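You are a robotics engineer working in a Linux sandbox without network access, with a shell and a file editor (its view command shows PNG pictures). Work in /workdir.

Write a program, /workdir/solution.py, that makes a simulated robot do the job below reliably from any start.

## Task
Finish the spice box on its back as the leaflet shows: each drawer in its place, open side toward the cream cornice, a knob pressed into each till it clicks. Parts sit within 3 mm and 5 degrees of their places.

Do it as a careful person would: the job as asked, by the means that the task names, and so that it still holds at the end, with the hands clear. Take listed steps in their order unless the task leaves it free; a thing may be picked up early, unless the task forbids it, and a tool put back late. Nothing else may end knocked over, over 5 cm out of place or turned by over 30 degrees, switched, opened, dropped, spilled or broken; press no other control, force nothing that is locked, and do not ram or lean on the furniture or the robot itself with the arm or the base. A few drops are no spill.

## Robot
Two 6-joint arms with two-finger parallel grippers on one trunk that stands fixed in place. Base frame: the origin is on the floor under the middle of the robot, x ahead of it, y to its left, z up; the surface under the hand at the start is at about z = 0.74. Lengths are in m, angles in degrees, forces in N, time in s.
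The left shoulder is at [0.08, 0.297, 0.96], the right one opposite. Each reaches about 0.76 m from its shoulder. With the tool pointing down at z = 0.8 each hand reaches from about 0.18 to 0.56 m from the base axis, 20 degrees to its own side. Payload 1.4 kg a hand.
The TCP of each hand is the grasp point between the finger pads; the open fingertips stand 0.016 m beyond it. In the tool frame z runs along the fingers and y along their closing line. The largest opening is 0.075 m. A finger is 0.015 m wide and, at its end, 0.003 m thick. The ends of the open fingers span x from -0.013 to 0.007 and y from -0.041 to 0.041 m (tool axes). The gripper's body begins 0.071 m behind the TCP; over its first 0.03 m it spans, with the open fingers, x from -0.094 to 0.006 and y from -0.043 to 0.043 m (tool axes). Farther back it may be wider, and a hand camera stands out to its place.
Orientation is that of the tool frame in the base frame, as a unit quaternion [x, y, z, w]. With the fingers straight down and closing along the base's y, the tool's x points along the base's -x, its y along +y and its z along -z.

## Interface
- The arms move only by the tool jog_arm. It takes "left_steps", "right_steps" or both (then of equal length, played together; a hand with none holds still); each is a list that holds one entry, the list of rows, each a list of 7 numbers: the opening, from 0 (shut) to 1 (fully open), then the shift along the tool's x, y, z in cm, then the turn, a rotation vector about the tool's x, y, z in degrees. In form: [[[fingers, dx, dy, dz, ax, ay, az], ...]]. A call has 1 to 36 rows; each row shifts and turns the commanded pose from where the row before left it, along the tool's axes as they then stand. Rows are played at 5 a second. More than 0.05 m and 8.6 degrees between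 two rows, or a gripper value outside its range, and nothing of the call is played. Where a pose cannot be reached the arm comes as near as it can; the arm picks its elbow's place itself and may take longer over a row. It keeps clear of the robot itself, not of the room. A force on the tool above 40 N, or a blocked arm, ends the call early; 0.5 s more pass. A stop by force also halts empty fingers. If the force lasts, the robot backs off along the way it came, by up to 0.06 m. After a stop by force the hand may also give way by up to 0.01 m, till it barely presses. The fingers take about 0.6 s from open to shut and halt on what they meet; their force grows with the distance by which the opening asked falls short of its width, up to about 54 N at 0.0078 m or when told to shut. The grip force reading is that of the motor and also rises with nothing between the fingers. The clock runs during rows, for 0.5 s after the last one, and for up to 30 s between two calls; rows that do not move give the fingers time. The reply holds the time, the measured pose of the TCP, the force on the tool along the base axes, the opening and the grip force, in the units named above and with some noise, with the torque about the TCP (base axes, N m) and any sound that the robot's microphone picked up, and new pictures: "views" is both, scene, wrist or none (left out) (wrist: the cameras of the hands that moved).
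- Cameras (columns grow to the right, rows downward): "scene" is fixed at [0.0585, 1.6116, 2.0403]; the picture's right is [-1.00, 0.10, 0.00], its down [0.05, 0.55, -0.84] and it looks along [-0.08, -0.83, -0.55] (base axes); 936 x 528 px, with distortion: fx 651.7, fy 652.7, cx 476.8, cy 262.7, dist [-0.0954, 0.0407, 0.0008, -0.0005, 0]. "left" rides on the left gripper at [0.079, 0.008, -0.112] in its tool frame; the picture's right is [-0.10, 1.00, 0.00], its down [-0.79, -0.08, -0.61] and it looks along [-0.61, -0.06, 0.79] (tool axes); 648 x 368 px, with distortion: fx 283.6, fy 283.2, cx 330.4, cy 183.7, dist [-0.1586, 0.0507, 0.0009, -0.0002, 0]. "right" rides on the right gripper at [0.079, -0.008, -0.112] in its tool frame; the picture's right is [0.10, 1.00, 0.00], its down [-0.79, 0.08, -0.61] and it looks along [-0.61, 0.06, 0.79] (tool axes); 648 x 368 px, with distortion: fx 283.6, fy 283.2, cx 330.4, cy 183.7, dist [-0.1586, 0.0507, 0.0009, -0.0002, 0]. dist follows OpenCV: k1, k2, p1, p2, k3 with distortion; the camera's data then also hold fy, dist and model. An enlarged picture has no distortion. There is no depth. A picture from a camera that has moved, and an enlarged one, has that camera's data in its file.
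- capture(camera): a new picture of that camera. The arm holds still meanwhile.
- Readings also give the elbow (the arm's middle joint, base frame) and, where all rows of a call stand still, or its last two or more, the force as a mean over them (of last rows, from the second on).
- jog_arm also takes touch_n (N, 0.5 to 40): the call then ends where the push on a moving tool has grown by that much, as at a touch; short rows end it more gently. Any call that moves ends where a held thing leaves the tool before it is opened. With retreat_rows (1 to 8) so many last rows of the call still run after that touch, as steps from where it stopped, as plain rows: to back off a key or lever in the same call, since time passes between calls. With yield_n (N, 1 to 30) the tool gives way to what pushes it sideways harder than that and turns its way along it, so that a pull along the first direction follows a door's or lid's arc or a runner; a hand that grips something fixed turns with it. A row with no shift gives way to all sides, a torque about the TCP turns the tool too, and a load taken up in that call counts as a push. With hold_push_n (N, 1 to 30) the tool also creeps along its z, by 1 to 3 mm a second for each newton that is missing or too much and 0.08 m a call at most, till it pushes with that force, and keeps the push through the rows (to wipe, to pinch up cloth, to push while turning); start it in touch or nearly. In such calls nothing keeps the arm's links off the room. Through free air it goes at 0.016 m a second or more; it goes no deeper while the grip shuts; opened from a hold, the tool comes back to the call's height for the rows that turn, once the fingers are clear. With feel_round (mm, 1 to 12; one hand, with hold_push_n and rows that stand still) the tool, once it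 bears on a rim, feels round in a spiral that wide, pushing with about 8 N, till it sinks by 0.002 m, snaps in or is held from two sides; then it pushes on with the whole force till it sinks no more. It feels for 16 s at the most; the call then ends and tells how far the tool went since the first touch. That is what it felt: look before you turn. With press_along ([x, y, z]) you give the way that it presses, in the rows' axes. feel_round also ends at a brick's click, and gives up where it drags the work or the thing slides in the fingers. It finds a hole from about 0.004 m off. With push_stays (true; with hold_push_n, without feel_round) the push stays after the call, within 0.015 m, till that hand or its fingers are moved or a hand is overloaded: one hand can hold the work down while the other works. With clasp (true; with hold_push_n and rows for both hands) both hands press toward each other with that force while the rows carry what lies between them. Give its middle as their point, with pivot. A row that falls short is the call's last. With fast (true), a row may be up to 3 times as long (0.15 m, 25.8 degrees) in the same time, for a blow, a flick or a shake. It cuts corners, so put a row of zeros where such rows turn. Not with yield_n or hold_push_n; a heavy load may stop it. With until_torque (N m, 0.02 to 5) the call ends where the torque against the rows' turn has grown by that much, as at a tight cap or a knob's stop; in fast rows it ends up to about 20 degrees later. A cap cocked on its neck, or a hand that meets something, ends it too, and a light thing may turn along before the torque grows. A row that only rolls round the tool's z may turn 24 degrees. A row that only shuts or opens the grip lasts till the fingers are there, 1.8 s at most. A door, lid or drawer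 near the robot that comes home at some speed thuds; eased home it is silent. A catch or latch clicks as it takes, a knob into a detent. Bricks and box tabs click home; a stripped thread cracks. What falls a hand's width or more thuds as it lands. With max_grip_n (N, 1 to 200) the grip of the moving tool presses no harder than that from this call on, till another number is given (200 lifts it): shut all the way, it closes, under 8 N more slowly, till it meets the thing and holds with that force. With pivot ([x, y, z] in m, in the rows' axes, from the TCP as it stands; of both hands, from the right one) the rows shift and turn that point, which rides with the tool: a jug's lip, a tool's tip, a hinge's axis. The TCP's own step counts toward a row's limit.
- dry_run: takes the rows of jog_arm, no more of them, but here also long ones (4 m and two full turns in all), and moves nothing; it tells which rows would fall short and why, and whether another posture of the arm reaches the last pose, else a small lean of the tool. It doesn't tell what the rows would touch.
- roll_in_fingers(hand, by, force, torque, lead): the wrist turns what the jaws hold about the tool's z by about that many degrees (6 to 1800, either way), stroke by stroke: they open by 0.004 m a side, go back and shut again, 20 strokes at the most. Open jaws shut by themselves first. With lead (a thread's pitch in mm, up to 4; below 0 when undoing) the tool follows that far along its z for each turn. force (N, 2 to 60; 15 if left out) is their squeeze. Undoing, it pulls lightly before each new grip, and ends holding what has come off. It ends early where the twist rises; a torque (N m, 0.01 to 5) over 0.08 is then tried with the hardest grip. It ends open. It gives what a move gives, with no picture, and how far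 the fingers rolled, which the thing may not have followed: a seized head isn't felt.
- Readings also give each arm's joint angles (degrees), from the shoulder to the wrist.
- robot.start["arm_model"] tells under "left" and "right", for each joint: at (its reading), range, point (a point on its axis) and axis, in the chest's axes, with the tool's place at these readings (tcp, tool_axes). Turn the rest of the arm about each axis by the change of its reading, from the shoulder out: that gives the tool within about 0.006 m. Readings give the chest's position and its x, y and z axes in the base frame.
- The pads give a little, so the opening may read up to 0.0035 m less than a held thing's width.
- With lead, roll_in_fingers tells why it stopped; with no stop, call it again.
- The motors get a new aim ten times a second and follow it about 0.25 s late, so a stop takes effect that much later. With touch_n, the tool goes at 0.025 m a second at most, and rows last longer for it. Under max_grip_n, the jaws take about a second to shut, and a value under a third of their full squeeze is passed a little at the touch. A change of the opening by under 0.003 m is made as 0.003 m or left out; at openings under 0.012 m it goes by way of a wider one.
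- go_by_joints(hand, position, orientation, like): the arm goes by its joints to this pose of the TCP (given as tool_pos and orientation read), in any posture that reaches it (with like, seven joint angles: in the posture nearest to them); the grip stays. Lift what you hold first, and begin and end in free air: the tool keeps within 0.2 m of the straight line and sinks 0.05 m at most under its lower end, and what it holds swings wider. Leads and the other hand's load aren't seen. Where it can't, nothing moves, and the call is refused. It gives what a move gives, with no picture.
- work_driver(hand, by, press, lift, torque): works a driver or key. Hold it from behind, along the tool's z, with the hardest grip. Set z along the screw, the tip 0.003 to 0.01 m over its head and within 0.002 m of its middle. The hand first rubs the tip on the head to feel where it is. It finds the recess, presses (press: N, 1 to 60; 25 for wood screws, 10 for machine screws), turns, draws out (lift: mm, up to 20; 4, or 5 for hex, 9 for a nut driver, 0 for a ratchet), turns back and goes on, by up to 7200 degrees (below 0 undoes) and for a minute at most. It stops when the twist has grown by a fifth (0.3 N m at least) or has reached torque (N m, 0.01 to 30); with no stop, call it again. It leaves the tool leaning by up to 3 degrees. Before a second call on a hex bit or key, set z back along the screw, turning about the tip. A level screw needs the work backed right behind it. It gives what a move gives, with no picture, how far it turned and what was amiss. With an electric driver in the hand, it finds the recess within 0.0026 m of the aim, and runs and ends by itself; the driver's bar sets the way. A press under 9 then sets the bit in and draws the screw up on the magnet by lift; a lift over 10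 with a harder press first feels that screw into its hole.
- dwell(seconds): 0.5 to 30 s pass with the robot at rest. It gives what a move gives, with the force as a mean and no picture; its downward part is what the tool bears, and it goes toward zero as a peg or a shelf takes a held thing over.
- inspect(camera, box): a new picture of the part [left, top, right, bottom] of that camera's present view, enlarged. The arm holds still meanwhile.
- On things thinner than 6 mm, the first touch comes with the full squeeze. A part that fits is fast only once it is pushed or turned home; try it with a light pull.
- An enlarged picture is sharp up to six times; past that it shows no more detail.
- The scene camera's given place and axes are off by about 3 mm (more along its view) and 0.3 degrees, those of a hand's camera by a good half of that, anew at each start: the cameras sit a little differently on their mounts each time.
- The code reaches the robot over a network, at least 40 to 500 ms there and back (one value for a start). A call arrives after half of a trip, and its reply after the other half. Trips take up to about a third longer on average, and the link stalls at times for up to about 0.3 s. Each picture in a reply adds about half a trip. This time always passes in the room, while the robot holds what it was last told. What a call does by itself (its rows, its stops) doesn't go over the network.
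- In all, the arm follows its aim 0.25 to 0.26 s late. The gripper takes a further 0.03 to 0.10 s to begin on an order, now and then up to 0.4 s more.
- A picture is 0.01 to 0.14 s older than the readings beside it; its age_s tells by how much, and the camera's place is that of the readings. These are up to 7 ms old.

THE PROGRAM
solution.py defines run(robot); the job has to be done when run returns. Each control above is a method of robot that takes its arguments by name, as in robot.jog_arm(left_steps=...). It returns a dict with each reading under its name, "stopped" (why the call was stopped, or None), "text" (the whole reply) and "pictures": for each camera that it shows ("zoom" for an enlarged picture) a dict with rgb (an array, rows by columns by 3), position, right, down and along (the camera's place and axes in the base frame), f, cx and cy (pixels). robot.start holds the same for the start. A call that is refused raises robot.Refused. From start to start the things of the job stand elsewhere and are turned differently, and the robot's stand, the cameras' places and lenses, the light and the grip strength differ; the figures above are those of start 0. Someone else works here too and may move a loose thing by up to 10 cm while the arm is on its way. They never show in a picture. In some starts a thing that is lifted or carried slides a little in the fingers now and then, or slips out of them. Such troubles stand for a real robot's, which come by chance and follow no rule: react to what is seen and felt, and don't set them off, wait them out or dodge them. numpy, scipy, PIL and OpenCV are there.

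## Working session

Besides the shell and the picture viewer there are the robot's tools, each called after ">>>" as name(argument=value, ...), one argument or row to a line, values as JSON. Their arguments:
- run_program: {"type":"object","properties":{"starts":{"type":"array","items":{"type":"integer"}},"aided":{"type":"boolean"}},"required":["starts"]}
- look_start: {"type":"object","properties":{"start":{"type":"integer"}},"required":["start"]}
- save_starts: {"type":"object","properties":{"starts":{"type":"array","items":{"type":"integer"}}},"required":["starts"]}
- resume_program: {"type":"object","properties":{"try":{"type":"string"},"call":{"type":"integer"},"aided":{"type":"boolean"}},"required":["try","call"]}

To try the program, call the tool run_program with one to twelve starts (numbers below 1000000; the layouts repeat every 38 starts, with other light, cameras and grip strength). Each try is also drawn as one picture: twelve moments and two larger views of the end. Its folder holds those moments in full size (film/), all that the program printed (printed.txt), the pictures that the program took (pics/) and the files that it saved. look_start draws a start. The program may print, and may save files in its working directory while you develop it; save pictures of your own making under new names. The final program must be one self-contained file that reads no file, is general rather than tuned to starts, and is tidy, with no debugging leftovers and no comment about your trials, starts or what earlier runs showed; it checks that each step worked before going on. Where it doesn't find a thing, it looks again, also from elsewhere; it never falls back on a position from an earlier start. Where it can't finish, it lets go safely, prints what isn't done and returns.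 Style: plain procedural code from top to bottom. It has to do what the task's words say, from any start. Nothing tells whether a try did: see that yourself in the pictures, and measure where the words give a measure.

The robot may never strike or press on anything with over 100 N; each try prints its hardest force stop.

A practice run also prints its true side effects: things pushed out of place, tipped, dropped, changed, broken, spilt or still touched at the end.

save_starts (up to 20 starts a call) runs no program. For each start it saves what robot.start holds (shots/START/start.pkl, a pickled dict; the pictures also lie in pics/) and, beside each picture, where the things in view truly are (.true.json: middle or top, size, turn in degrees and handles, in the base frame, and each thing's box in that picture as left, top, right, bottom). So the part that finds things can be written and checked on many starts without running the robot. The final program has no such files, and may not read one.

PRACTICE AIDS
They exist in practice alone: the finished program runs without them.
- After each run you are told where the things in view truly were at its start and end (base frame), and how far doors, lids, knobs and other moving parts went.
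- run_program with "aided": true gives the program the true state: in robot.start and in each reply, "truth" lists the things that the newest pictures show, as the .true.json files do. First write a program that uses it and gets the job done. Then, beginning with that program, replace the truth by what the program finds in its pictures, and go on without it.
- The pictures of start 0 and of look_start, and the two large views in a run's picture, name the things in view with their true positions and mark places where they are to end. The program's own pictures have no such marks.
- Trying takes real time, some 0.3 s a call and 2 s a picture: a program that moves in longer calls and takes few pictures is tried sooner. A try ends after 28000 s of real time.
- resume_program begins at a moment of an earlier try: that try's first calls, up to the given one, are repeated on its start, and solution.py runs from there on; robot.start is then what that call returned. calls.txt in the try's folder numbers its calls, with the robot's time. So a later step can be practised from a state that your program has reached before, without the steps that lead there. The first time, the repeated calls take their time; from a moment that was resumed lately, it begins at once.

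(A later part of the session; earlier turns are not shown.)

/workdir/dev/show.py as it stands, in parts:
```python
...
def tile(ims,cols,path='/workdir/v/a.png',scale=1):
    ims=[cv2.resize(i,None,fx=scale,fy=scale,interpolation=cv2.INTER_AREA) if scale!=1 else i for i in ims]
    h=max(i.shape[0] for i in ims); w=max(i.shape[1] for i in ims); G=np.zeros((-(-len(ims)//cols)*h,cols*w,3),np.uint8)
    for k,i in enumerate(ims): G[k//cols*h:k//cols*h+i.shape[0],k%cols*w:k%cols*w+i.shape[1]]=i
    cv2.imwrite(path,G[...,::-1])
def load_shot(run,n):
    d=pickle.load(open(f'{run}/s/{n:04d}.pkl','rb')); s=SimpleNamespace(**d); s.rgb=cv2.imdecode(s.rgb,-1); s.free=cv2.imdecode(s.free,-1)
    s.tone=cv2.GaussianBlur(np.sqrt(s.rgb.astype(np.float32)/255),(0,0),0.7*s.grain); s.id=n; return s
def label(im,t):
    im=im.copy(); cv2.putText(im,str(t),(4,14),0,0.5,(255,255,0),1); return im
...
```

```bash
cd /workdir; cat src/p3_things.py
```

```text
# ---------------------------------------------------------------- finding the drawers

def drawer_shape(wide):
    """A drawer in its own frame: the origin is the middle of its front, x points to its open side."""
    half = 32 if wide else 23
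    plate = np.array([(-23, -half, -10), (23, half, 0)]) * MM
    body = np.array([(-22.5, 0.5 - half, -70), (22.5, half - 0.5, -10)]) * MM

    def wires(block):
        return [(a, b) for a, b in itertools.combinations(corners(block), 2) if (a != b).sum() == 1]

    outer = dotted(wires(plate) + [line for line in wires(body) if min(line[0][2], line[1][2]) < plate[0, 2]], 4 * MM)
    hole = circle((0, 0, -0.3 * MM), 4.3 * MM, 16)

    def outline(eye):
        shown = ~crossed(outer[:, :3], eye, plate) & ~crossed(outer[:, :3], eye, body)
        return np.vstack([outer[shown], hole[:len(hole) * int(unit(eye)[2] > 0.25)]])

    def front(eye):
        dots = outline(eye)
        return dots[dots[:, 2] > -11 * MM]

    block = np.array([(*plate[0, :2], body[0, 2]), plate[1]])
    return SimpleNamespace(plate=plate, block=block, outline=outline, front=front, solids=[corners(block)],
                           middle=block.mean(0), skin=lattice(*block, 0.024),
                           sides=turn("z", np.arange(0, 360, 180 if wide else 90) * DEG))


NARROW, WIDE = drawer_shape(False), drawer_shape(True)
# The fronts' tints (red against green, green against blue), less that of the board.
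TINTS = {"blue": (-0.32, -0.58), "teal": (-0.97, -0.36), "green": (-0.32, -0.04), "yellow": (0.05, 0.72),
         "purple": (0.28, -0.55), "orange": (0.26, -0.01), "cream": (-0.14, -0.13)}


def loose(turning, sliding):
    """The stiffness for a pose that is known to so many degrees and millimetres."""
    return np.diag(np.r_[np.broadcast_to(turning, 3) * DEG, np.broadcast_to(sliding, 3) * MM] ** -2.0)


def best_shots(shots, points, count):
    """The pictures that show some points best."""
    merit = [visible(shot, points).mean() ** 2 * shot.zoom ** 0.5 / length(points.mean(0) - shot.pose[:3, 3])
             for shot in shots]
    return [shots[k] for k in np.argsort(merit)[::-1][:count] if merit[k] > 0.5]


def plan_grid(z, step=2 * MM):
    x, y = np.meshgrid(*(np.arange(low, high, step) for low, high in AREA.T), indexing="ij")
    return np.dstack([x, y, np.full_like(x, z)]).astype(np.float32)


def plan_view(shot, grid):
    """A picture's pixels for a level grid, and the weight that each deserves."""
    spots, away = project(shot, grid), shot.pose[:3, 3] - grid
    clear = shot.free.copy()
    for block in (CARCASS, CORNICE, FEET):
        paint(clear, shot, corners(block), 0)
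    weight = sample(clear, spots, False) * np.clip(away[..., 2] / length(away) ** 2 / 3.5, 0, 1) ** 2
    return spots, weight.astype(np.float32)


def paint(mask, shot, points, value):
    """Fill the picture of a convex solid."""
    local = carried(inverse(shot.pose), np.linspace(points[:, None], points, 9).reshape(-1, 3))
    local = local[local[:, 2] > 0.4 * length(local)]
    if len(local) > 2:
        cv2.fillConvexPoly(mask, cv2.convexHull(np.clip(pixels(shot, local), -3000, 3000).astype(np.int32)), value)


def peaks(merit, count, apart):
    rows, columns = np.nonzero((merit == cv2.dilate(merit, np.ones((apart, apart)))) & (merit > 0))
    order = np.argsort(-merit[rows, columns])[:count]
    return zip(rows[order], columns[order])


def drawer_guesses(shots):
    """Poses at which the pictures agree on a rectangle of a drawer's size, at the height of its upper side."""
    angles = np.arange(18) * 10 * DEG
    lying = shift((-35 * MM, 0, -23 * MM)) @ turn("y", -np.pi / 2)
    on_edge = shift((-35 * MM, 0, -32 * MM)) @ turn("y", -np.pi / 2) @ turn("z", np.pi / 2)
    standing = [(NARROW, 23, 23, np.eye(4)), (WIDE, 23, 32, np.eye(4))]
    flat, tall = [(NARROW, 35, 23, lying), (WIDE, 35, 32, lying)], [(WIDE, 35, 23, on_edge)]
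    guesses = []
    for z, kinds in ((-6, standing), (-13, standing + tall), (-21, tall), (-30, flat), (-39, flat)):
        grid = plan_grid(z * MM)
        edges, total = np.zeros((18,) + grid.shape[:2], np.float32), 0.3
        for shot in shots:
            spots, weight = plan_view(shot, grid)
            dx, dy = np.gradient(cv2.GaussianBlur(sample(shot.tone, spots), (0, 0), 0.7), axis=(0, 1))
            xx, xy, yy = (dx * dx).sum(-1), (dx * dy).sum(-1), (dy * dy).sum(-1)
            strength = weight * np.minimum(np.sqrt(xx + yy), 0.03) / (xx + yy + 1e-9) ** 2
            for k, (cos, sin) in enumerate(zip(np.cos(angles).tolist(), np.sin(angles).tolist())):
                edges[k] += strength * (cos * cos * xx + 2 * cos * sin * xy + sin * sin * yy) ** 2
            total = total + weight
        edges /= total
        for shape, a, b, seat in kinds:
            merits = []
            for k, angle in enumerate(angles):
                sides = []
                for quarter, (across, along) in enumerate(((a, b), (b, a))):
                    for sign in (1, -1):
                        line = carried(turn("z", angle + quarter * np.pi / 2),
                                       np.linspace((sign * across, -along, 0), (sign * across, along, 0), 40) / 2)
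                        kernel = np.zeros((55, 55), np.float32)
                        np.add.at(kernel, tuple(np.round(line[:, :2] + 27).astype(int).T), 1 / 40)
                        sides.append(cv2.filter2D(edges[(k + 9 * quarter) % 18], -1, kernel))
                merits.append(np.sqrt(np.maximum(sides, 0)).mean(0) + np.sqrt(np.maximum(np.min(sides, 0), 0)))
            merit, best = np.max(merits, 0), np.argmax(merits, 0)
            for row, column in peaks(merit, 12, 11):
                place = shift(grid[row, column]) @ turn("z", angles[best[row, column]])
                ends = (0, np.pi) if a == 35 else (0,)
                guesses.append((merit[row, column], shape, [place @ turn("z", end) @ seat for end in ends]))
    return sorted(guesses, key=lambda guess: -guess[0])


def tint(rgb):
    logs = np.log(np.asarray(rgb, np.float32) + 6)
    return logs[..., :2] - logs[..., 1:]


def board_tint(shots):
    """The board's tint in one camera's pictures."""
    points = lattice((-0.12, -0.38, BOARD), (0.12, 0.38, BOARD), 0.02)
    points = points[abs(points[:, 1]) > 0.17]
    return np.median(np.vstack([tint(sample(shot.rgb, project(shot, points)))[visible(shot, points)]
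                                for shot in shots]), 0)


def plate_tint(shape, frame, shots):
    x, y, _ = shape.plate[1] - 4 * MM
    faces = [(UP, [(a, b, 0) for a in (-x, 0, x) for b in (-y, y)])]
    for sign in (1, -1):
        faces += [((sign, 0, 0), [(sign * (x + 4 * MM), b, -5 * MM) for b in (-y, 0, y)]),
                  ((0, sign, 0), [(a, sign * (y + 4 * MM), -5 * MM) for a in (-x, 0, x)])]
    tints = []
    for shot, (normal, points) in itertools.product(shots, faces):
        if unit(carried(inverse(frame), shot.pose[:3, 3]) - points[0]) @ normal > 0.45:
            placed = carried(frame, np.array(points))
            tints += list(tint(sample(shot.rgb, project(shot, placed)))[visible(shot, placed)] - shot.arm.board_tint)
    return np.median(tints, 0) if tints else np.full(2, 9.0)


def middle(thing):
    return carried(thing.pose, thing.shape.middle)


def fit_drawer(shape, frame, shots, turning=10, sliding=6):
    match = fit(shape.front, frame, shots, loose(turning, sliding), (6, 4))
    return fit(shape.outline, match.pose, shots, loose(turning, sliding), (4, 3, 2, 2))


def find_drawers(job, shots):
    """Give a pose to each lost drawer that the pictures show."""
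    offers = []
    for _, shape, frames in drawer_guesses(shots)[:60]:
        for frame in frames:
            near = best_shots(shots, carried(frame, shape.solids[0]), 8)
            match = fit_drawer(shape, frame, near)
            seen = plate_tint(shape, match.pose, near)
            for drawer in job.drawers:
                unlike = length(seen - TINTS[drawer.name])
                if drawer.shape is shape and unlike < 0.35 and match.share > 0.38 and match.hits > 60:
                    offers.append((match.share - 0.5 * unlike, drawer, match.pose, seen))
    for merit, drawer, frame, seen in sorted(offers, key=lambda offer: -offer[0]):
        place = carried(frame, drawer.shape.middle)
        if drawer.pose is None and all(other.pose is None or length(middle(other) - place) > 42 * MM
                                       for other in job.drawers):
            drawer.pose, drawer.votes = frame, np.zeros(len(drawer.shape.sides))
            log("  found", drawer.name, f"{merit:.2f}", place / MM, "tint", seen)  #dbg
    for drawer in job.drawers:
        if drawer.pose is not None and not drawer.votes.any():
            judge_sides(job, drawer, shots)


def side_points(drawer):
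    """A grid over each side that may be the open one."""
    grids = []
    for side in drawer.shape.sides:
        half = drawer.shape.plate[1, 1] - 2 * MM
        y, z = np.meshgrid(np.linspace(-half, half, 20), np.linspace(-14 * MM, -65 * MM, 26))
        grids.append(carried(drawer.pose @ side, np.dstack([np.full_like(y, 22.5 * MM), y, z])))
    return np.array(grids)


def unblocked(job, points, eyes, but):
    """Which points neither the box nor another drawer hides from the eyes."""
    clear = ~crossed(points, eyes, CARCASS - 4 * MM * UP) & ~crossed(points, eyes, CORNICE)
    for other in job.drawers:
        if other is not but and other.pose is not None and not other.done:
            back = inverse(other.pose)
            clear &= ~crossed(carried(back, points), carried(back, eyes), other.shape.block + [[-2 * MM], [2 * MM]])
    return clear


def judge_sides(job, drawer, shots):
    """Vote on the open side: a wall shows only its grain, an opening shows shaded inner corners."""
    for k, grid in enumerate(side_points(drawer)):
        normal, points = (drawer.pose @ drawer.shape.sides[k])[:3, 0], grid.reshape(-1, 3)
        for shot in shots:
            away = shot.pose[:3, 3] - points.mean(0)
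            quality = min(unit(away) @ normal / 0.45, 1) * min(0.2 * shot.zoom ** 0.5 / length(away), 1)
            if quality > 0.3 and (visible(shot, points) & unblocked(job, points, shot.pose[:3, 3], drawer)).all():
                shade = 2 * np.log(sample(shot.tone, project(shot, grid)).mean(-1) + 0.03)
                shade -= shade.mean(0)
                rough = abs(shade - shade.mean(1)[:, None]).mean()
                drawer.votes[k] += quality * np.clip(np.log(rough / 0.052), -0.8, 0.8)
    best = drawer.votes.argmax()
    drawer.pose, drawer.votes = drawer.pose @ drawer.shape.sides[best], np.roll(drawer.votes, -best)


def side_known(drawer):
    facing_down = drawer.pose[2, 0] < -0.7
    return (drawer.votes[0] - drawer.votes[1:].max() > 0.9 and drawer.votes[0] > 0.45 and drawer.votes[1:].max() < 0.2
            or drawer.votes[1:].max() < -0.5 and (facing_down or drawer.votes[0] > 0))


# ---------------------------------------------------------------- finding the knobs and the leaflet

def knob_shape():
    """A knob in its own frame: the origin is the middle of its head, the peg points along -z."""
    profile = np.array([(6.5, 0), (5.5, 6), (4.3, 9.3), (2.5, 10.5), (-2.5, 10.5), (-7.8, 5.3), (-9, 5.2),
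                        (-14.3, 7.2), (-14.5, 3.9), (-23.3, 3.9), (-24.5, 2.8)]) * MM
    levels = np.arange(6.4, -24.5, -0.4) * MM
    radii = np.interp(-levels, -profile[:, 0], profile[:, 1])
    slopes = np.diff(profile[:, 1]) / np.diff(profile[:, 0])
    slopes = slopes[np.searchsorted(-profile[:, 0], -levels) - 1][1::2]
    rims = np.vstack([circle((0, 0, z), radius, int(4 * radius / MM) + 8) for z, radius in profile[1:]])

    def outline(eye):
        z, radius = levels[1::2], radii[1::2]
        cosine = (radius + slopes * (eye[2] - z)) / max(length(eye[:2]), 1e-6)
        dots = [rims]
        for sign in (1, -1):
            angle = np.arctan2(eye[1], eye[0]) + sign * np.arccos(np.clip(cosine, -1, 1))
            outward = np.c_[np.cos(angle), np.sin(angle)]
            dots.append(np.c_[radius[:, None] * outward, z, unit(np.c_[slopes[:, None] * outward, 0 * z + 1])]
                        [abs(cosine) < 1])
        dots = np.vstack(dots)
        way = eye - dots[:, :3]
        start = (dots[:, :2] * way[:, :2]).sum(1, keepdims=True) / (way[:, :2] ** 2).sum(1, keepdims=True)
        steps = np.c_[(levels - dots[:, 2:3]) / np.where(abs(way[:, 2:]) < 1e-6, 1e-6, way[:, 2:]), -start]
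        passed = dots[:, None, :3] + steps[..., None] * way[:, None]
        inside = np.interp(-passed[..., 2], -profile[:, 0], profile[:, 1], 0, 0) - length(passed[..., :2])
        return dots[inside.max(1) < 0.05 * MM]

    solids = [np.vstack([circle((0, 0, z), radius, 12)[:, :3] for z, radius in part])
              for part in (profile[1:6], profile[6:8], profile[8:])]
    return SimpleNamespace(outline=outline, solids=solids, skin=np.vstack(solids)[::2], middle=np.array([0, 0, -5 * MM]))


KNOB = knob_shape()


def redness(shot):
    """How much redder than the board each pixel is."""
    return tint(shot.tone ** 2 * 255)[..., 0] - shot.arm.board_tint[0]


def in_red(shot):
    """The picture with edges only where a knob's colour ends."""
    red = cv2.GaussianBlur(np.clip(redness(shot), -0.05, 0.25), (0, 0), 0.5 * shot.grain)
    return SimpleNamespace(**{**vars(shot), "tone": np.dstack([0.4 * red] * 3)})


def floor_under(points):
    return np.where(((points[..., :2] > PLANK[0, :2]) & (points[..., :2] < PLANK[1, :2])).all(-1), BOARD, TABLE)


def lying_knob(place, heading, tilt=76 * DEG):
    """A knob on the board or the table, with its peg toward a heading."""
    place = np.array(place, float)
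    place[..., 2] = floor_under(place) + 10.6 * MM
    return shift(place) @ turn("z", heading) @ turn("y", -tilt)


def fit_knob(frame, shots, reds, turning=15, sliding=4, reaches=(6, 4, 3)):
    match = fit(KNOB.outline, frame, reds, loose((turning, turning, 0.1), sliding), reaches)
    return fit(KNOB.outline, match.pose, shots, loose((turning, turning, 0.1), 1.5), (2, 2))


def knob_at(place, shots):
    """The best fit of a knob with its head near a place, turned any way."""
    reds = [in_red(shot) for shot in shots]
    headings = np.arange(8) * np.pi / 4
    starts = list(lying_knob([place] * 8, headings)) + [shift(-4 * MM * UP) @ lying_knob(place, 0, np.pi)]
    matches = [fit(KNOB.outline, start, reds, loose((20, 20, 0.1), 3), (6, 4, 3)) for start in starts]
    matches.sort(key=lambda match: -match.share)
    return max((fit_knob(match.pose, shots, reds, 10, 2, (3,)) for match in matches[:3]), key=lambda m: m.share)


def find_knobs(job, shots):
    """Give poses to lost knobs from the red spots on which the pictures agree."""
    grid = plan_grid(0)
    grid[..., 2] = floor_under(grid) + 10 * MM
    merit, total = 0, 0.15
    for shot in shots:
        covered = SimpleNamespace(**{**vars(shot), "free": shot.free.copy()})
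        for drawer in job.drawers:
            if drawer.pose is not None:
                paint(covered.free, shot, carried(drawer.pose, corners(drawer.shape.block + [[-MM], [MM]])), 0)
        spots, weight = plan_view(covered, grid)
        merit, total = merit + weight * np.clip(sample(redness(shot), spots), 0, 0.2), total + weight
    merit = cv2.GaussianBlur(merit / total, (0, 0), 2.5)
    offers = []
    for row, column in peaks(merit * (merit > 0.07), 14, 9):
        place = grid[row, column].astype(float)
        near = [shot for shot in shots if unblocked(job, place, shot.pose[:3, 3], None)]
        near = best_shots(near, place + lattice((-1, -1, 0), (1, 1, 0), 1) * 12 * MM, 5)
        match = knob_at(place, near)
        log("   spot", place / MM, f"{merit[row, column]:.3f} {match.share:.2f} {match.hits}", match.pose[:3, 3] / MM, match.pose[:3, 2])  #dbg
        if match.share > 0.5 and -3 * MM < match.pose[2, 3] - floor_under(place) - 6 * MM < 22 * MM:
            offers.append((match.share + 3 * merit[row, column], match.pose))
    for _, frame in sorted(offers, key=lambda offer: -offer[0]):
        lost = [knob for knob in job.knobs if knob.pose is None]
        if lost and all(knob.pose is None or length(middle(knob) - carried(frame, KNOB.middle)) > 15 * MM
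                        for knob in job.knobs):
            lost[0].pose = frame


def find_leaflet(job, shots):
    """Place the leaflet's lower edge by where its bright sheet ends."""
    rise = np.array([np.cos(63 * DEG), 0, np.sin(63 * DEG)])
    rim = np.array([(0, y) for y in np.linspace(-0.19, 0.19, 12)]
                   + [(s, y) for s in (0.02, 0.05, 0.08) for y in (-0.21, 0.21)])
    inward = np.where(rim[:, :1] == 0, rise, -np.sign(rim[:, 1:]) * (0, 1, 0)) * 7 * MM
    points = rim[:, :1] * rise + rim[:, 1:] * (0, 1, 0)
    places = lattice((0.14, -0.16, -0.2), (0.32, 0.16, 0.2), 0.008)
    frames = shift(np.c_[places[:, :2], np.full(len(places), TABLE)]) @ turn("z", places[:, 2] * 2)
    merit, total = 0, 5
    for shot in best_shots(shots, lattice((0.22, -0.15, TABLE), (0.22, 0.15, TABLE), 0.02), 8):
        spots = [project(shot, carried(frames, points + sign * inward)).reshape(-1, 41 * len(points), 2)
                 for sign in (1, -1)]
        light, shown = shot.tone[..., 2].copy(), in_view(shot, spots[0]) & in_view(shot, spots[1])
        step = np.clip(sample(light, spots[0]) - sample(light, spots[1]), -0.08, 0.08)
        merit = merit + (step * shown).reshape(len(frames), -1).sum(1)
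        total = total + shown.reshape(len(frames), -1).sum(1)
    if np.max(merit / total) > 0.03:
        job.leaflet = frames[(merit / total).argmax()]
    log("  leaflet", np.max(merit / total), untwist(job.leaflet) * 1000)  #dbg
```

```bash
cd /workdir; cat src/p4_plan.py src/p5_work.py
```

```text
# ---------------------------------------------------------------- choosing an arm, a grasp and a way

def pointing(heading, tilt, side=0.0):
    """A tool that points down, leaning by a tilt toward a heading; all in degrees."""
    return turn("z", np.multiply(heading, DEG)) @ turn("y", np.pi - np.multiply(tilt, DEG)) @ turn("x", side * DEG)


def is_lying(drawer):
    return bool(drawer.pose[2, 2] < 0.7)


def drawer_grasps(drawer):
    """Grasps on the front plate: the tool's pose in the drawer's frame, the width held, the opening and a cost."""
    grasps = []
    tilts = (-52, -40, -28, -14, 0, 12, 24, 36, 48, 60) + (-120, -105, -90, -75, 75, 90, 105, 120) * is_lying(drawer)
    for heading, tilt in itertools.product((0, 90, 180, 270), tilts):
        width = 2 * drawer.shape.plate[1, int(heading % 180 == 0)]
        grasps.append(SimpleNamespace(pose=shift(-7 * MM * UP) @ pointing(heading, tilt) @ shift(-PAD), width=width,
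                                      opening=min(width + 14 * MM, FULL_OPENING), square=True,
                                      cost=0.15 * (width > 50 * MM) + 0.25 * (min(abs(tilt), 60) / 50) ** 2))
    return grasps


def knob_grasps(frame):
    """Grasps on a knob's head. Only those square to its axis can put it into a hole."""
    level = shift(frame[:3, 3]) @ turn("z", np.arctan2(-frame[1, 2], -frame[0, 2]))
    grasps = []
    for heading, tilt, roll, high in itertools.product((0, 180), range(-30, 46, 6), (0, -14, 14), (0, 2.5 * MM)):
        tool = inverse(frame) @ level @ pointing(heading, tilt) @ shift(-PAD - high * UP)
        for opening in (34 * MM, 27 * MM):
            grasps.append(SimpleNamespace(pose=turn("z", roll * DEG) @ tool, width=21 * MM, opening=opening, square=True,
                                          cost=0.1 * (roll != 0) + 0.15 * (high > 0) + 0.15 * (opening < 30 * MM)))
    for heading, tilt, side in itertools.product(range(0, 360, 20), (-15, 0, 15, 30, 42), (0, -14, 14)):
        tool = inverse(frame) @ level @ shift((5 * MM, 0, -MM * (side == 0))) @ pointing(heading, tilt, side)
        reach = 21 * MM + 16 * MM * abs(np.sin(heading * DEG))
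        grasps.append(SimpleNamespace(pose=tool @ shift(-PAD - (side != 0) * 2 * MM * UP), width=21 * MM,
                                      opening=reach + 8 * MM, square=False, cost=0.5 + 0.2 * (side != 0)))
    return grasps


def strain(job, arm, tools, opening, lift):
    """What it costs to work at each pose and to lift from it; infinite where that cannot be done."""
    joints, room = joints_for(arm, tools)
    room = np.minimum(room, joints_for(arm, shift(lift * UP) @ tools)[1] + 2 * DEG)
    able = np.nonzero((room > 2.5 * DEG) & (abs(joints[:, 0]) < 85 * DEG) & (joints[:, 1] > -45 * DEG))[0]
    tips, rest = hand_points(opening)
    able = able[headroom(job.heights[0], tools[able], tips) > 0.3 * MM]
    able = able[headroom(job.heights[1], tools[able], rest) > 2 * MM]
    cost = np.full(len(tools), np.inf)
    cost[able] = (0.3 * np.clip(1 - room[able] / (15 * DEG), 0, 1) ** 2
                  + 0.2 * (headroom(job.heights[1], tools[able], tips) < 0)
                  + 0.3 * np.clip(1 - headroom(job.heights[2], tools[able], rest) / (12 * MM), 0, 1)
                  + 0.05 * (joints[able, 4] ** 2 + 0.3 * joints[able, 5] ** 2))
    return cost


def strains(job, holds, frames, lift):
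    """The strain of each hold (an arm and a grasp) on a thing at each of its poses."""
    table = np.empty((len(holds), len(frames)))
    for arm, opening in itertools.product(job.arms, {grasp.opening for _, grasp in holds}):
        rows = [k for k, hold in enumerate(holds) if hold[0] is arm and hold[1].opening == opening]
        if rows:
            tools = frames @ np.array([holds[k][1].pose for k in rows])[:, None]
            table[rows] = strain(job, arm, tools.reshape(-1, 4, 4), opening, lift).reshape(len(rows), -1)
    return table


def cell_pose(drawer):
    return shift(np.r_[CELLS[drawer.name], 0] * MM)


def goals_for(job, thing):
    """The poses at which the hand lets go of a thing for good, what each costs, and the drawer that it is about."""
    if thing.shape is not KNOB:
        return shift(np.array([16, 20, 25, 30])[:, None] * MM * UP) @ cell_pose(thing), [0, 0.05, 0.3, 0.6], [thing] * 4
    spins = shift(KNOB_SEAT * UP) @ turn("z", np.arange(0, 360, 12) * DEG)
    bare = [drawer for drawer in job.drawers if drawer.done and drawer.knob is None for _ in spins]
    return (np.array([shift(drawer.pose[:3, 3]) @ spins[k % len(spins)] for k, drawer in enumerate(bare)]),
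            [0.25 * (drawer.shape is WIDE) for drawer in bare], bare)


def resting_places(job, thing):
    """Poses on free spots of the board at which to set a thing down, and what each costs."""
    spots = lattice((-0.15, -0.36, BOARD), (0.1, 0.36, BOARD), 0.028)
    radius = 28 * MM if thing.shape is KNOB else 48 * MM if is_lying(thing) else length(thing.shape.plate[1]) + 2 * MM
    disc = np.vstack([circle(np.zeros(3), r, 20)[:, :3] for r in np.arange(radius, 0, -10 * MM)])
    spots = spots[headroom(job.heights[1], shift(spots), disc) > -MM]
    crowded = headroom(job.heights[2], shift(spots), disc * 1.3) < -MM
    order = np.argsort(crowded + job.random.uniform(0, 0.9, len(spots)) + 2 * abs(spots[:, 1]))[:45]
    spots, headings = np.repeat(spots[order], 15, 0), np.tile(np.arange(15) * 24 * DEG, len(order))
    if thing.shape is KNOB:
        frames = lying_knob(spots, headings, 76 * DEG if thing.pose[2, 2] > -0.7 else 115 * DEG)
    else:
        frames = shift(spots + 70 * MM * UP) @ turn("z", headings)
    costs = 0.15 * np.repeat(crowded[order], 15)
    if thing.shape is KNOB or not is_lying(thing):
        return frames, costs
    up = np.round(thing.pose[2, :3])
    level = twist(np.r_[np.cross(up, UP) * np.pi / 2, 0, 0, 0]) @ shift(-thing.shape.middle)
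    level = shift(-carried(level, thing.shape.solids[0])[:, 2].min() * UP) @ level
    return np.concatenate([frames, shift(spots) @ turn("z", headings) @ level]), np.r_[costs, costs]


def plan_move(job, thing):
    """The first move of the cheapest way to a thing's place: at once, or set down and grasped anew on the way."""
    map_room(job, without=thing)
    if thing.shape is KNOB:
        thing.pose = thing.pose @ turn("z", np.arctan2(thing.pose[2, 1], thing.pose[2, 0]))
        grasps = knob_grasps(thing.pose)
        if not 0.1 < thing.pose[2, 2] < 0.4:
            grasps += knob_grasps(lying_knob(np.zeros(3), 0))
    else:
        grasps = drawer_grasps(thing)
    holds = list(itertools.product(job.arms, grasps))
    own = np.array([1 + grasp.cost for _, grasp in holds])
    goals, goal_costs, drawers = goals_for(job, thing)
    taking = strains(job, holds, thing.pose[None], 40 * MM)[:, 0]
    for arm, tool in thing.failed:
        misses = untwist(inverse(tool) @ thing.pose @ np.array([grasp.pose for _, grasp in holds]))
        taking += 0.6 * np.array([a is arm for a, _ in holds]) * (length(misses[:, :3]) < 20 * DEG)
    giving = np.full((len(holds), len(goals)), np.inf)
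    able = [k for k, (_, grasp) in enumerate(holds) if grasp.square
            and (thing.shape is not KNOB or grasp.pose[2, 2] < -0.1)]
    giving[able] = strains(job, [holds[k] for k in able], goals, (35 if thing.shape is KNOB else 72) * MM) + goal_costs
    best = (own + taking + giving.min(1)).argmin()
    cost, end = (own + taking + giving.min(1))[best], giving[best].argmin()
    move = SimpleNamespace(hold=holds[best], target=goals[end], drawer=drawers[end], cost=cost)
    if cost > 2.3:
        useful = np.union1d(*(np.argsort(costs)[:min(np.isfinite(costs).sum(), 70)]
                              for costs in (own + taking, own + giving.min(1))))
        places, place_costs = resting_places(job, thing)
        resting = strains(job, [holds[k] for k in useful], places, 50 * MM) + place_costs
        onward = giving.min(1)[useful]
        for _ in range(2):
            remaining = (resting + (own[useful] + onward)[:, None]).min(0, initial=np.inf)
            onward = np.minimum(onward, (resting + remaining).min(1, initial=np.inf))
        ways = resting + remaining + (own + taking)[useful, None]
        if ways.min(initial=np.inf) < cost:
            best, end = np.unravel_index(ways.argmin(), ways.shape)
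            move = SimpleNamespace(hold=holds[useful[best]], target=places[end], drawer=None, cost=ways.min())
    map_room(job)
    return move if np.isfinite(move.cost) else None


# ---------------------------------------------------------------- looking for things

def table_points(centre=None, radius=1.0):
    """Points over the table around the box at which a loose thing may lie."""
    points = lattice((*AREA[0] + 0.02, BOARD + 0.01), (*AREA[1] - 0.03, BOARD + 0.01), 0.02)
    points = points[(abs(points[:, 0] - 0.01) > 0.1) | (abs(points[:, 1]) > 0.135)]
    return points if centre is None else points[length(points[:, :2] - centre[:2]) < radius]


def look_over(job, points):
    """Fresh pictures of some points, from both arms as need be."""
    first, wanted = len(job.shots), np.full(len(points), 2)
    arms = sorted(job.arms, key=lambda arm: length(points.mean(0) - arm.root[:3, 3]))
    for arm in arms:
        mine = (arm is arms[1]) | (length(points - arm.root[:3, 3]) < length(points - arms[1].root[:3, 3]) + 0.1)
        if (wanted[mine] > 0).mean() > 0.05 if mine.any() else False:
            use(job, arm)
            wanted[mine] = survey(job, arm, points[mine], wanted[mine])
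    return job.shots[first:]


def search(job, thing):
    """Look for a lost thing: first around where it was, then all over the table."""
    for points in ([table_points(thing.last_seen, 0.14)] if thing.last_seen is not None else []) + [table_points()]:
        job.surveyed = False
        map_room(job)
        shots = look_over(job, points)
        job.surveyed = True
        if shots:
            (find_knobs if thing.shape is KNOB else find_drawers)(job, shots)
        map_room(job)
        if thing.pose is not None:
            return True
    return False


def lose(job, thing, near=None):
    log("  LOST", thing.name)  #dbg
    thing.last_seen, thing.pose = middle(thing) if near is None else near, None
    map_room(job)


def surroundings(thing, margin):
    points = carried(thing.pose, np.vstack(thing.shape.solids))
    return corners(np.array([points.min(0) - margin, points.max(0) + margin]))


def see_again(job, arm, thing, margin=8 * MM):
    """Measure a thing in an enlarged picture. Gives the picture, or None if the thing is not there."""
    shot = photograph(job, arm, surroundings(thing, margin))
    if thing.shape is KNOB:
        match = fit_knob(thing.pose, [shot], [in_red(shot)], 6, (3, 3, 1.5), (12, 8, 5, 3))
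        if match.share < 0.6:
            match = max(match, knob_at(thing.pose[:3, 3], [shot]), key=lambda match: match.share)
    else:
        match = fit(thing.shape.front, thing.pose, [shot], loose(5, 4), (12, 8))
        match = fit_drawer(thing.shape, match.pose, [shot], 3, 2)
    log("  see", thing.name, f"zoom {shot.zoom:.1f} hits {match.hits} share {match.share:.2f}", untwist(inverse(thing.pose) @ match.pose) / np.r_[[DEG] * 3, [MM] * 3], match.pose[:3, 3] / MM)  #dbg
    if match.share < 0.4 or match.hits < 25:
        return None
    thing.pose = match.pose
    return shot


def study_sides(job, drawer):
    """Look at a drawer from more sides till it is plain which one is open."""
    for _ in range(5):
        if side_known(drawer):
            return True
        grids, options = side_points(drawer)[:, ::12, ::9].reshape(len(drawer.votes), -1, 3), []
        normals = (drawer.pose @ drawer.shape.sides)[:, :3, 0]
        for arm in job.arms:
            postures = viewpoints(job, arm, middle(drawer), 0.15, 0.33, 20 * MM)
            cameras = camera_at(arm, postures)
            eyes, gain = cameras[:, None, :3, 3], 0
            for grid, normal, vote in zip(grids, normals, drawer.votes):
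                shown = in_view(arm.lens, pixels(arm.lens, carried(inverse(cameras), grid)))
                facing = np.clip(unit(eyes[:, 0] - grid.mean(0)) @ normal / 0.55, 0, 1)
                gain = gain + (shown & unblocked(job, grid, eyes, drawer)).all(1) * facing ** 2 * min(np.exp(vote), 1)
            gain = gain * job.random.uniform(0.85, 1, len(gain)) * (1 if arm is job.active else 0.7)
            options += [(gain.max(), arm, postures[gain.argmax()])] if len(gain) else []
        _, arm, posture = max(options, key=lambda option: option[0])
        use(job, arm)
        travel(job, arm, posture)
        shot = see_again(job, arm, drawer)
        if shot is None:
            lose(job, drawer)
            return False
        judge_sides(job, drawer, [shot])
        log("  sides", drawer.name, drawer.votes)  #dbg
    return drawer.votes[0] - drawer.votes[1:].max() > 0.5


# ---------------------------------------------------------------- taking and setting down

def over(job, arm, tool, least, room=12 * MM):
    """A posture straight above a pose, high enough for the hand and its load to travel to."""
    tools = shift((least + np.arange(0, 90, 8) * MM)[:, None] * UP) @ tool
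    joints, slack = joints_for(arm, tools)
    reachable = max(np.cumprod(slack > 0.5 * DEG).sum(), 1)
    free = headroom(job.heights[2], tools[:reachable], moving_points(arm)) > room
    return joints[free.argmax() if free.any() else reachable - 1]


def glide(job, arm, goal, pace=0.25, **options):
    """Move the tool along a straight line."""
    start = tool_now(arm)
    motion = untwist(inverse(start) @ goal)
    shares = np.linspace(0, 1, int(length(motion[3:]) / (20 * MM)) + 2)[1:]
    return follow(job, arm, joints_for(arm, start @ twist(shares[:, None] * motion))[0], pace, **options)


def rise(job, arm, least):
    glide(job, arm, tool_at(arm, over(job, arm, tool_now(arm), least)))


def set_fingers(job, arm, opening, **options):
    play(job, arm, arm.joints, grip=opening / FULL_OPENING, still=3, **options)


def holds(arm, grasp):
    return -5 * MM < arm.opening - grasp.width < (3 * MM if grasp.square else 13 * MM)


def take(job, arm, thing, grasp):
    """Pick a thing up. Gives its pose in the tool's frame, or None."""
    arm.grip = 1.0
    travel(job, arm, over(job, arm, thing.pose @ grasp.pose, 35 * MM))
    planned = thing.pose
    if see_again(job, arm, thing) is None:
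        lose(job, thing)
        return None
    if thing.shape is KNOB:
        thing.pose = spun_like(thing.pose, planned)
    change = untwist(inverse(planned) @ thing.pose)
    if length(change[3:]) > 5 * MM or length(change[:3]) > 8 * DEG:
        return None
    tool = thing.pose @ grasp.pose
    arm.grip = grasp.opening / FULL_OPENING
    above = shift(22 * MM * UP) @ tool
    arrived = (glide(job, arm, above) and settle(job, arm, above, PAD, 1.5 * MM, 2 * DEG, 4) is not None
               and glide(job, arm, shift(MM * UP) @ tool, 0.15) and settle(job, arm, tool, PAD, MM, 1.5 * DEG, 6))
    if arrived:
        set_fingers(job, arm, 0)
    log("  take", arrived, arm.opening / MM, untwist(inverse(tool) @ tool_now(arm)) / np.r_[[DEG] * 3, [MM] * 3])  #dbg
    if not arrived or not holds(arm, grasp):
        thing.failed.append((arm, tool))
        set_fingers(job, arm, grasp.opening)
        rise(job, arm, 35 * MM)
        return None
    held = inverse(tool_now(arm)) @ thing.pose
    held[1, 3] *= not grasp.square
    thing.last_seen, thing.pose = middle(thing), None
    arm.load = carried(held, thing.shape.skin)
    map_room(job)
    rise(job, arm, 35 * MM)
    return held


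def spun_like(frame, other):
    """A knob's frame, spun about its axis to agree with another frame."""
    relative = inverse(frame) @ other
    return frame @ turn("z", np.arctan2(relative[1, 0] - relative[0, 1], relative[0, 0] + relative[1, 1]))


def let_go(job, arm, opening):
    set_fingers(job, arm, opening)
    arm.load = np.zeros((0, 3))


def see_held(job, arm, thing, held):
    """Measure how a thing sits in the fingers. Gives None where the picture does not tell."""
    thing.pose = tool_now(arm) @ held
    shot = see_again(job, arm, thing)
    frame, thing.pose = thing.pose, None
    if shot is None:
        return None
    held = inverse(shot.tool) @ frame
    arm.load = carried(held, thing.shape.skin)
    return held


def set_down(job, arm, thing, grasp, held, target):
    """Stand or lay a thing on the board."""
    travel(job, arm, over(job, arm, target @ inverse(held), 25 * MM))
    if holds(arm, grasp) and grasp.square:
        seen = see_held(job, arm, thing, held)
        held = held if seen is None else seen
    if not holds(arm, grasp):
        return False
    tool = target @ inverse(held)
    tool = shift((BOARD - carried(tool, arm.load)[:, 2].min()) * UP) @ tool
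    glide(job, arm, shift(5 * MM * UP) @ tool)
    settle(job, arm, shift(4 * MM * UP) @ tool, held[:3, 3], 2 * MM, DEG, 4)
    dip(job, arm, held[:3, 3], (tool @ held)[2, 3] - MM)
    thing.pose = tool_now(arm) @ held
    let_go(job, arm, grasp.opening)
    map_room(job)
    rise(job, arm, 35 * MM)
    return True


def shoulder_step(arm, joints, tip, height):
    """The posture in which the shoulder alone has brought a point of the tool to a height."""
    step = np.eye(6)[1]
    now, then = carried(tool_at(arm, np.array([joints, joints + step * DEG])), tip)[:, 2]
    return joints + step * DEG * (height - now) / (then - now)


def dip(job, arm, tip, height):
    """Lower a point of the tool by the shoulder alone, whose arc no other joint's sticking can bend."""
    return follow(job, arm, shoulder_step(arm, arm.joints, tip, height), 0.08)


def poise(job, arm, entry, tip, gap, within, lean):
    """Settle a little above a pose, on the shoulder's arc through it."""
    above = tool_at(arm, shoulder_step(arm, joints_for(arm, entry)[0], tip, carried(entry, tip)[2] + gap))
    if length(carried(above, tip) - carried(tool_now(arm), tip)) > 6 * MM:
        glide(job, arm, shift(2 * MM * UP) @ above)
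    return settle(job, arm, above, tip, (within, within, 2 * MM), lean, 14)


# ---------------------------------------------------------------- the drawers

def box_seen(job, arm, held_points, around=None):
    """A picture of the box past a held thing, and the shift from true places to those that the arm goes by."""
    shot = photograph(job, arm, around)
    free, shot.free = shot.free, shot.free.copy()
    for offset in np.eye(3) * 3 * MM:
        paint(shot.free, shot, carried(shot.tool, np.vstack([held_points + offset, held_points - offset])), 0)
    anchored = anchor(shot, 80)
    shot.free = free
    return (camera_at(arm, shot.joints, shot.way) @ shot.seat @ inverse(shot.pose)) if anchored else np.eye(4)


def insert_drawer(job, arm, drawer, grasp, held, target):
    """Lower a held drawer into its cell and let it go. Gives False if it is still held or was lost."""
    mouth = shift(70 * MM * UP) @ cell_pose(drawer)
    travel(job, arm, over(job, arm, mouth @ inverse(held), 14 * MM, 6 * MM))
    for attempt in range(4):
        if not holds(arm, grasp):
            return False
        drift = box_seen(job, arm, carried(held, drawer.shape.solids[0]))
        seen = see_held(job, arm, drawer, held)
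        if seen is None:
            return False
        held, foot = seen, carried(seen, -70 * MM * UP)
        poise(job, arm, drift @ mouth @ inverse(held), foot, 4 * MM, 0.7 * MM, 0.8 * DEG)
        dip(job, arm, foot, drift[2, 3] - 12 * MM)
        depth = -carried(inverse(drift) @ tool_now(arm), foot)[2]
        log("  entered", depth / MM, (inverse(drift @ mouth) @ tool_now(arm) @ held)[:3, 3] / MM, arm.force)  #dbg
        if depth > 6 * MM:
            glide(job, arm, drift @ target @ inverse(held), 0.15)
            left = (inverse(drift @ target) @ tool_now(arm) @ held)[2, 3]
            log("  lowered", untwist(inverse(drift @ target) @ tool_now(arm) @ held) / np.r_[[DEG] * 3, [MM] * 3], arm.force)  #dbg
            if left < 15 * MM:
                let_go(job, arm, grasp.width + 8 * MM)
                drawer.pose = cell_pose(drawer)
                map_room(job)
                rise(job, arm, 30 * MM)
                return True
        glide(job, arm, shift(14 * MM * UP) @ drift @ mouth @ inverse(held))
    return False


def place(job, thing):
    """Bring one thing to its place, by as many moves as it takes."""
    for _ in range(8):
        if thing.pose is None and not search(job, thing):
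            return False
        if thing.shape is not KNOB and not study_sides(job, thing):
            continue
        move = plan_move(job, thing)
        if move is None:
            return False
        arm, grasp = move.hold
        log("MOVE", thing.name, arm.name, f"cost {move.cost:.2f}", "to", move.drawer and move.drawer.name, thing.pose[:3, 3] / MM, move.target[:3, 3] / MM, "tilt", np.arccos(-(thing.pose @ grasp.pose)[2, 2]) // DEG, np.arccos(-(move.target @ grasp.pose)[2, 2]) // DEG, grasp.square)  #dbg
        use(job, arm)
        held = take(job, arm, thing, grasp)
        if held is None:
            continue
        if move.drawer is None:
            set_down(job, arm, thing, grasp, held, move.target)
        elif insert_drawer(job, arm, thing, grasp, held, move.target):
            thing.done = True
            arm.grip = 1.0
            set_fingers(job, arm, FULL_OPENING)
            see_again(job, arm, thing)
            return True
        else:
            return False
    return False


def get_ready(robot):
    """Find the box, learn both arms' errors and find the loose things. Gives None if the box is not seen."""
    def thing(name, shape):
        return SimpleNamespace(name=name, shape=shape, pose=None, last_seen=None, done=False, knob=None, failed=[])

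    job = SimpleNamespace(robot=robot, arms=[new_arm(name, robot.start) for name in SHOULDERS], shots=[],
                          drawers=[thing(name, NARROW if x > 0 else WIDE) for name, (x, _) in CELLS.items()],
                          knobs=[thing("knob", KNOB) for _ in CELLS], leaflet=shift((0.16, 0, TABLE)),
                          surveyed=False, random=np.random.default_rng(0))
    for arm in job.arms:
        arm.lens = develop(arm, robot.start["pictures"][arm.name])
        regain_aim(job, arm)
    map_room(job)
    job.active, points = job.arms[1], table_points()
    wanted = np.full(len(points), 2)
    for arm, other in (job.arms, job.arms[::-1]):
        use(job, arm)
        if not meet_box(job, arm):
            return None
        if not other.sights:
            other.root = arm.root @ shift(other.shoulder - arm.shoulder)
        map_room(job)
        study_box(job, arm, 9)
        shots = [shot for shot in job.shots if shot.arm is arm]
        arm.board_tint = board_tint(shots)
        wanted -= sighted_from(arm, np.array([shot.joints for shot in shots]), points).sum(0)
        mine = (points[:, 1] * arm.shoulder[1] > 0) | bool(other.sights)
        wanted[mine] = survey(job, arm, points[mine], wanted[mine])
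    find_leaflet(job, job.shots)
    find_drawers(job, job.shots)
    find_knobs(job, job.shots)
    job.surveyed = True
    map_room(job)
    return job
```

```bash
cd /workdir; cat src/dbg.py src/t_run.py build.py dev/show.py; ls runs/009_start1 runs/009_start1/s | head -80
```

```text
import pickle, os, time
np.set_printoptions(precision=2, suppress=True, linewidth=200)
DBG = SimpleNamespace(file=None, n=0, calls=0, truth={}, shots=[], t=0)
def log(*a):
    if DBG.file is None: DBG.file = open('log.txt', 'w')
    print(f'[{DBG.calls}]', *a, file=DBG.file, flush=True)
def trace(job, arm, reply):
    DBG.t = reply['time']
    tail = [l for l in reply['text'].split('\n') if not l.startswith(('time', 'left_', 'right_', 'chest', 'left joints allow', 'right joints allow'))]
    if reply['stopped'] or any(tail): log('   !', arm.name, reply['stopped'], ' | '.join(tail)[:400])
class Counted:
    def __init__(s, r): s.r = r; s.Refused = r.Refused; s.start = r.start
    def __getattr__(s, k):
        def f(**a):
            DBG.calls += 1
            out = getattr(s.r, k)(**a)
            if out.get('truth'): DBG.truth = out['truth']
            return out
        return f
def keep(job, shot):
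    d = {k: v for k, v in vars(shot).items() if k not in ('arm', 'tone')}
    d.update(hand=shot.arm.name, truth=DBG.truth, call=DBG.calls, opening=shot.arm.opening)
    d['rgb'] = cv2.imencode('.png', d['rgb'])[1]; d['free'] = cv2.imencode('.png', d['free'])[1]
    shot.id = DBG.calls
    os.makedirs('s', exist_ok=True); pickle.dump(d, open(f's/{DBG.calls:04d}.pkl', 'wb'))
class Pk(pickle.Pickler):
    def persistent_id(s, o):
        for n in ('NARROW', 'WIDE', 'KNOB'):
            if o is globals().get(n): return n
        if isinstance(o, Counted): return 'robot'
        if isinstance(o, np.ndarray) and o.ndim == 3 and o.dtype == np.float32 and o.size > 500000: return 'tone'
class Un(pickle.Unpickler):
    def persistent_load(s, n): return globals().get(n) if n.isupper() else None
def dump(job, name):
    shots = job.shots
    if name != 'ready': job.shots = []
    with open(name + '.pkl', 'wb') as f: Pk(f).dump((job, DBG.calls))
    job.shots = shots; log('DUMP', name)
def undump(path):
    job, DBG.calls = Un(open(path, 'rb')).load()
    for s in job.shots: s.tone = cv2.GaussianBlur(np.sqrt(s.rgb.astype(np.float32) / 255), (0, 0), 0.7 * s.grain)
    return job


def run(robot):
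    robot = Counted(robot)
    job = get_ready(robot)
    dump(job, 'ready')
    for drawer in job.drawers:
        ok = place(job, drawer)
        dump(job, drawer.name)
        log('RESULT', drawer.name, ok)
        if not ok: break
    park(job, job.active)
    dump(job, 'drawers')
    print(DBG.calls, DBG.t)
import sys,re
parts=sys.argv[1:]; final='final' in parts
src=''.join(open(f'/workdir/src/{p}.py').read() for p in ['p1_base']+([] if final else ['dbg'])+[p for p in parts if p!='final'])
if final: src=''.join(l for l in src.splitlines(True) if not l.rstrip().endswith('#dbg'))
open('/workdir/solution.py','w').write(src); compile(src,'solution.py','exec'); print(len(src.splitlines()),'lines')
import sys; sys.path.insert(0,'/workdir')
from solution import *
def tile(ims,cols,path='/workdir/v/a.png',scale=1):
    ims=[cv2.resize(i,None,fx=scale,fy=scale,interpolation=cv2.INTER_AREA) if scale!=1 else i for i in ims]
    h=max(i.shape[0] for i in ims); w=max(i.shape[1] for i in ims); G=np.zeros((-(-len(ims)//cols)*h,cols*w,3),np.uint8)
    for k,i in enumerate(ims): G[k//cols*h:k//cols*h+i.shape[0],k%cols*w:k%cols*w+i.shape[1]]=i
    cv2.imwrite(path,G[...,::-1])
def load_shot(run,n):
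    d=pickle.load(open(f'{run}/s/{n:04d}.pkl','rb')); s=SimpleNamespace(**d); s.rgb=cv2.imdecode(s.rgb,-1); s.free=cv2.imdecode(s.free,-1)
    s.tone=cv2.GaussianBlur(np.sqrt(s.rgb.astype(np.float32)/255),(0,0),0.7*s.grain); s.id=n; return s
def label(im,t):
    im=im.copy(); cv2.putText(im,str(t),(4,14),0,0.5,(255,255,0),1); return im
def dots(im,uv,c=(0,255,255)):
    for u in uv: cv2.circle(im,tuple(np.round(u).astype(int).tolist()),1,c,-1)
    return im
import glob,json
def truth(start):
    th={}
    for f in glob.glob(f'/workdir/shots/{start%38}/pics/*.true.json'):
        for t in json.load(open(f))['things']: th[(t['name'],tuple(t['centre']))]=t
    b=np.array([t for t in th.values() if t['name']=='spice box'][0]['centre'])-[0.013,0,-0.034]
    return [dict(t,centre=np.array(t['centre'])-b) for t in th.values()],b
def fresh(job):
    job.drawers=[SimpleNamespace(name=n,shape=NARROW if x>0 else WIDE,pose=None,done=False) for n,(x,y) in CELLS.items()]
    job.knobs=[SimpleNamespace(name='knob',shape=KNOB,pose=None,done=False) for _ in range(7)]
    job.leaflet=shift((0.16,0,TABLE))
    for a in job.arms: a.board_tint=board_tint([s for s in job.shots if s.arm is a])
def compare(job,st):
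    th,b=truth(st)
    for d in job.drawers:
        t=[t for t in th if d.name in t['name']][0]
        if d.pose is None: print(d.name,'LOST'); continue
        e=(middle(d)-t['centre'])/MM; dy=(np.arctan2(d.pose[1,0],d.pose[0,0])/DEG-t['yaw']-90+180)%360-180
        print(f" {d.name}:{length(e):.1f} {dy:.0f}",d.votes,'' if side_known(d) else '?',f"t{t['tilt']}" if t['tilt'] else '',end='')
    print()
    for k in job.knobs:
        if k.pose is None: print(' LOST',end=''); continue
        c=carried(k.pose,np.array([0,0,-.009])); t=min([t for t in th if 'knob' in t['name']],key=lambda t:length(t['centre']-c))
        print((c-t['centre'])/MM,f"{(np.arctan2(k.pose[1,2],k.pose[0,2])/DEG-t['yaw'])%360:.0f} {np.arccos(k.pose[2,2])/DEG:.0f};",end='')
    print()
runs/009_start1:
blue.pkl
calls.txt
drawers.pkl
film
film.png
log.txt
pics
printed.txt
ready.pkl
s
solution.py

runs/009_start1/s:
0005.pkl
0007.pkl
0009.pkl
0011.pkl
0013.pkl
0015.pkl
0017.pkl
0019.pkl
0021.pkl
0023.pkl
0025.pkl
0027.pkl
0029.pkl
0031.pkl
0033.pkl
0035.pkl
0038.pkl
0040.pkl
0042.pkl
0044.pkl
0046.pkl
0048.pkl
0050.pkl
0052.pkl
0054.pkl
0056.pkl
0058.pkl
0060.pkl
0062.pkl
0064.pkl
0066.pkl
0068.pkl
0070.pkl
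0079.pkl
0080.pkl
0098.pkl
0099.pkl
0117.pkl
0118.pkl
0136.pkl
0137.pkl
```

```bash
cd /workdir; sed -n 76,142p runs/009_start1/calls.txt | cut -c1-200; cat > dev/v1.py <<'E'
from show import *
run=sys.argv[1]; ids=[int(a) for a in sys.argv[2:]]
tile([label(load_shot(run,n).rgb,n) for n in ids],2 if len(ids)<7 else 3)
E
cd dev; python3 v1.py ../runs/009_start1 70 79 80 99 118 137
```

```text
76 187.3 s jog_arm
77 189.5 s jog_arm
78 194.1 s jog_arm
79 194.4 s capture
80 194.9 s inspect
81 197.0 s jog_arm
82 198.2 s jog_arm
83 199.5 s jog_arm
84 200.7 s jog_arm
85 201.8 s jog_arm
86 203.0 s jog_arm
87 204.1 s jog_arm
88 205.3 s jog_arm
89 206.4 s jog_arm
90 207.6 s jog_arm
91 208.8 s jog_arm
92 210.0 s jog_arm
93 211.2 s jog_arm
94 212.3 s jog_arm
95 213.5 s jog_arm
96 217.7 s jog_arm
97 219.9 s jog_arm
98 220.1 s capture
99 220.7 s inspect
100 222.4 s jog_arm
101 223.6 s jog_arm
102 224.7 s jog_arm
103 225.9 s jog_arm
104 227.1 s jog_arm
105 228.2 s jog_arm
106 229.4 s jog_arm
107 230.6 s jog_arm
108 231.8 s jog_arm
109 232.9 s jog_arm
110 234.1 s jog_arm
111 235.2 s jog_arm
112 236.4 s jog_arm
113 237.8 s jog_arm
114 239.1 s jog_arm
115 243.2 s jog_arm
116 245.0 s jog_arm
117 245.3 s capture
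118 245.8 s inspect
119 248.5 s jog_arm
120 249.8 s jog_arm
121 250.9 s jog_arm
122 252.1 s jog_arm
123 253.2 s jog_arm
124 254.4 s jog_arm
125 255.7 s jog_arm
126 256.8 s jog_arm
127 258.0 s jog_arm
128 259.3 s jog_arm
129 260.5 s jog_arm
130 261.7 s jog_arm
131 262.9 s jog_arm
132 264.1 s jog_arm
133 265.3 s jog_arm
134 268.4 s jog_arm
135 271.0 s jog_arm
136 271.3 s capture
137 271.8 s inspect
138 273.5 s jog_arm
139 274.8 s jog_arm
140 278.5 s jog_arm
141 280.3 s jog_arm
142 285.9 s jog_arm
```

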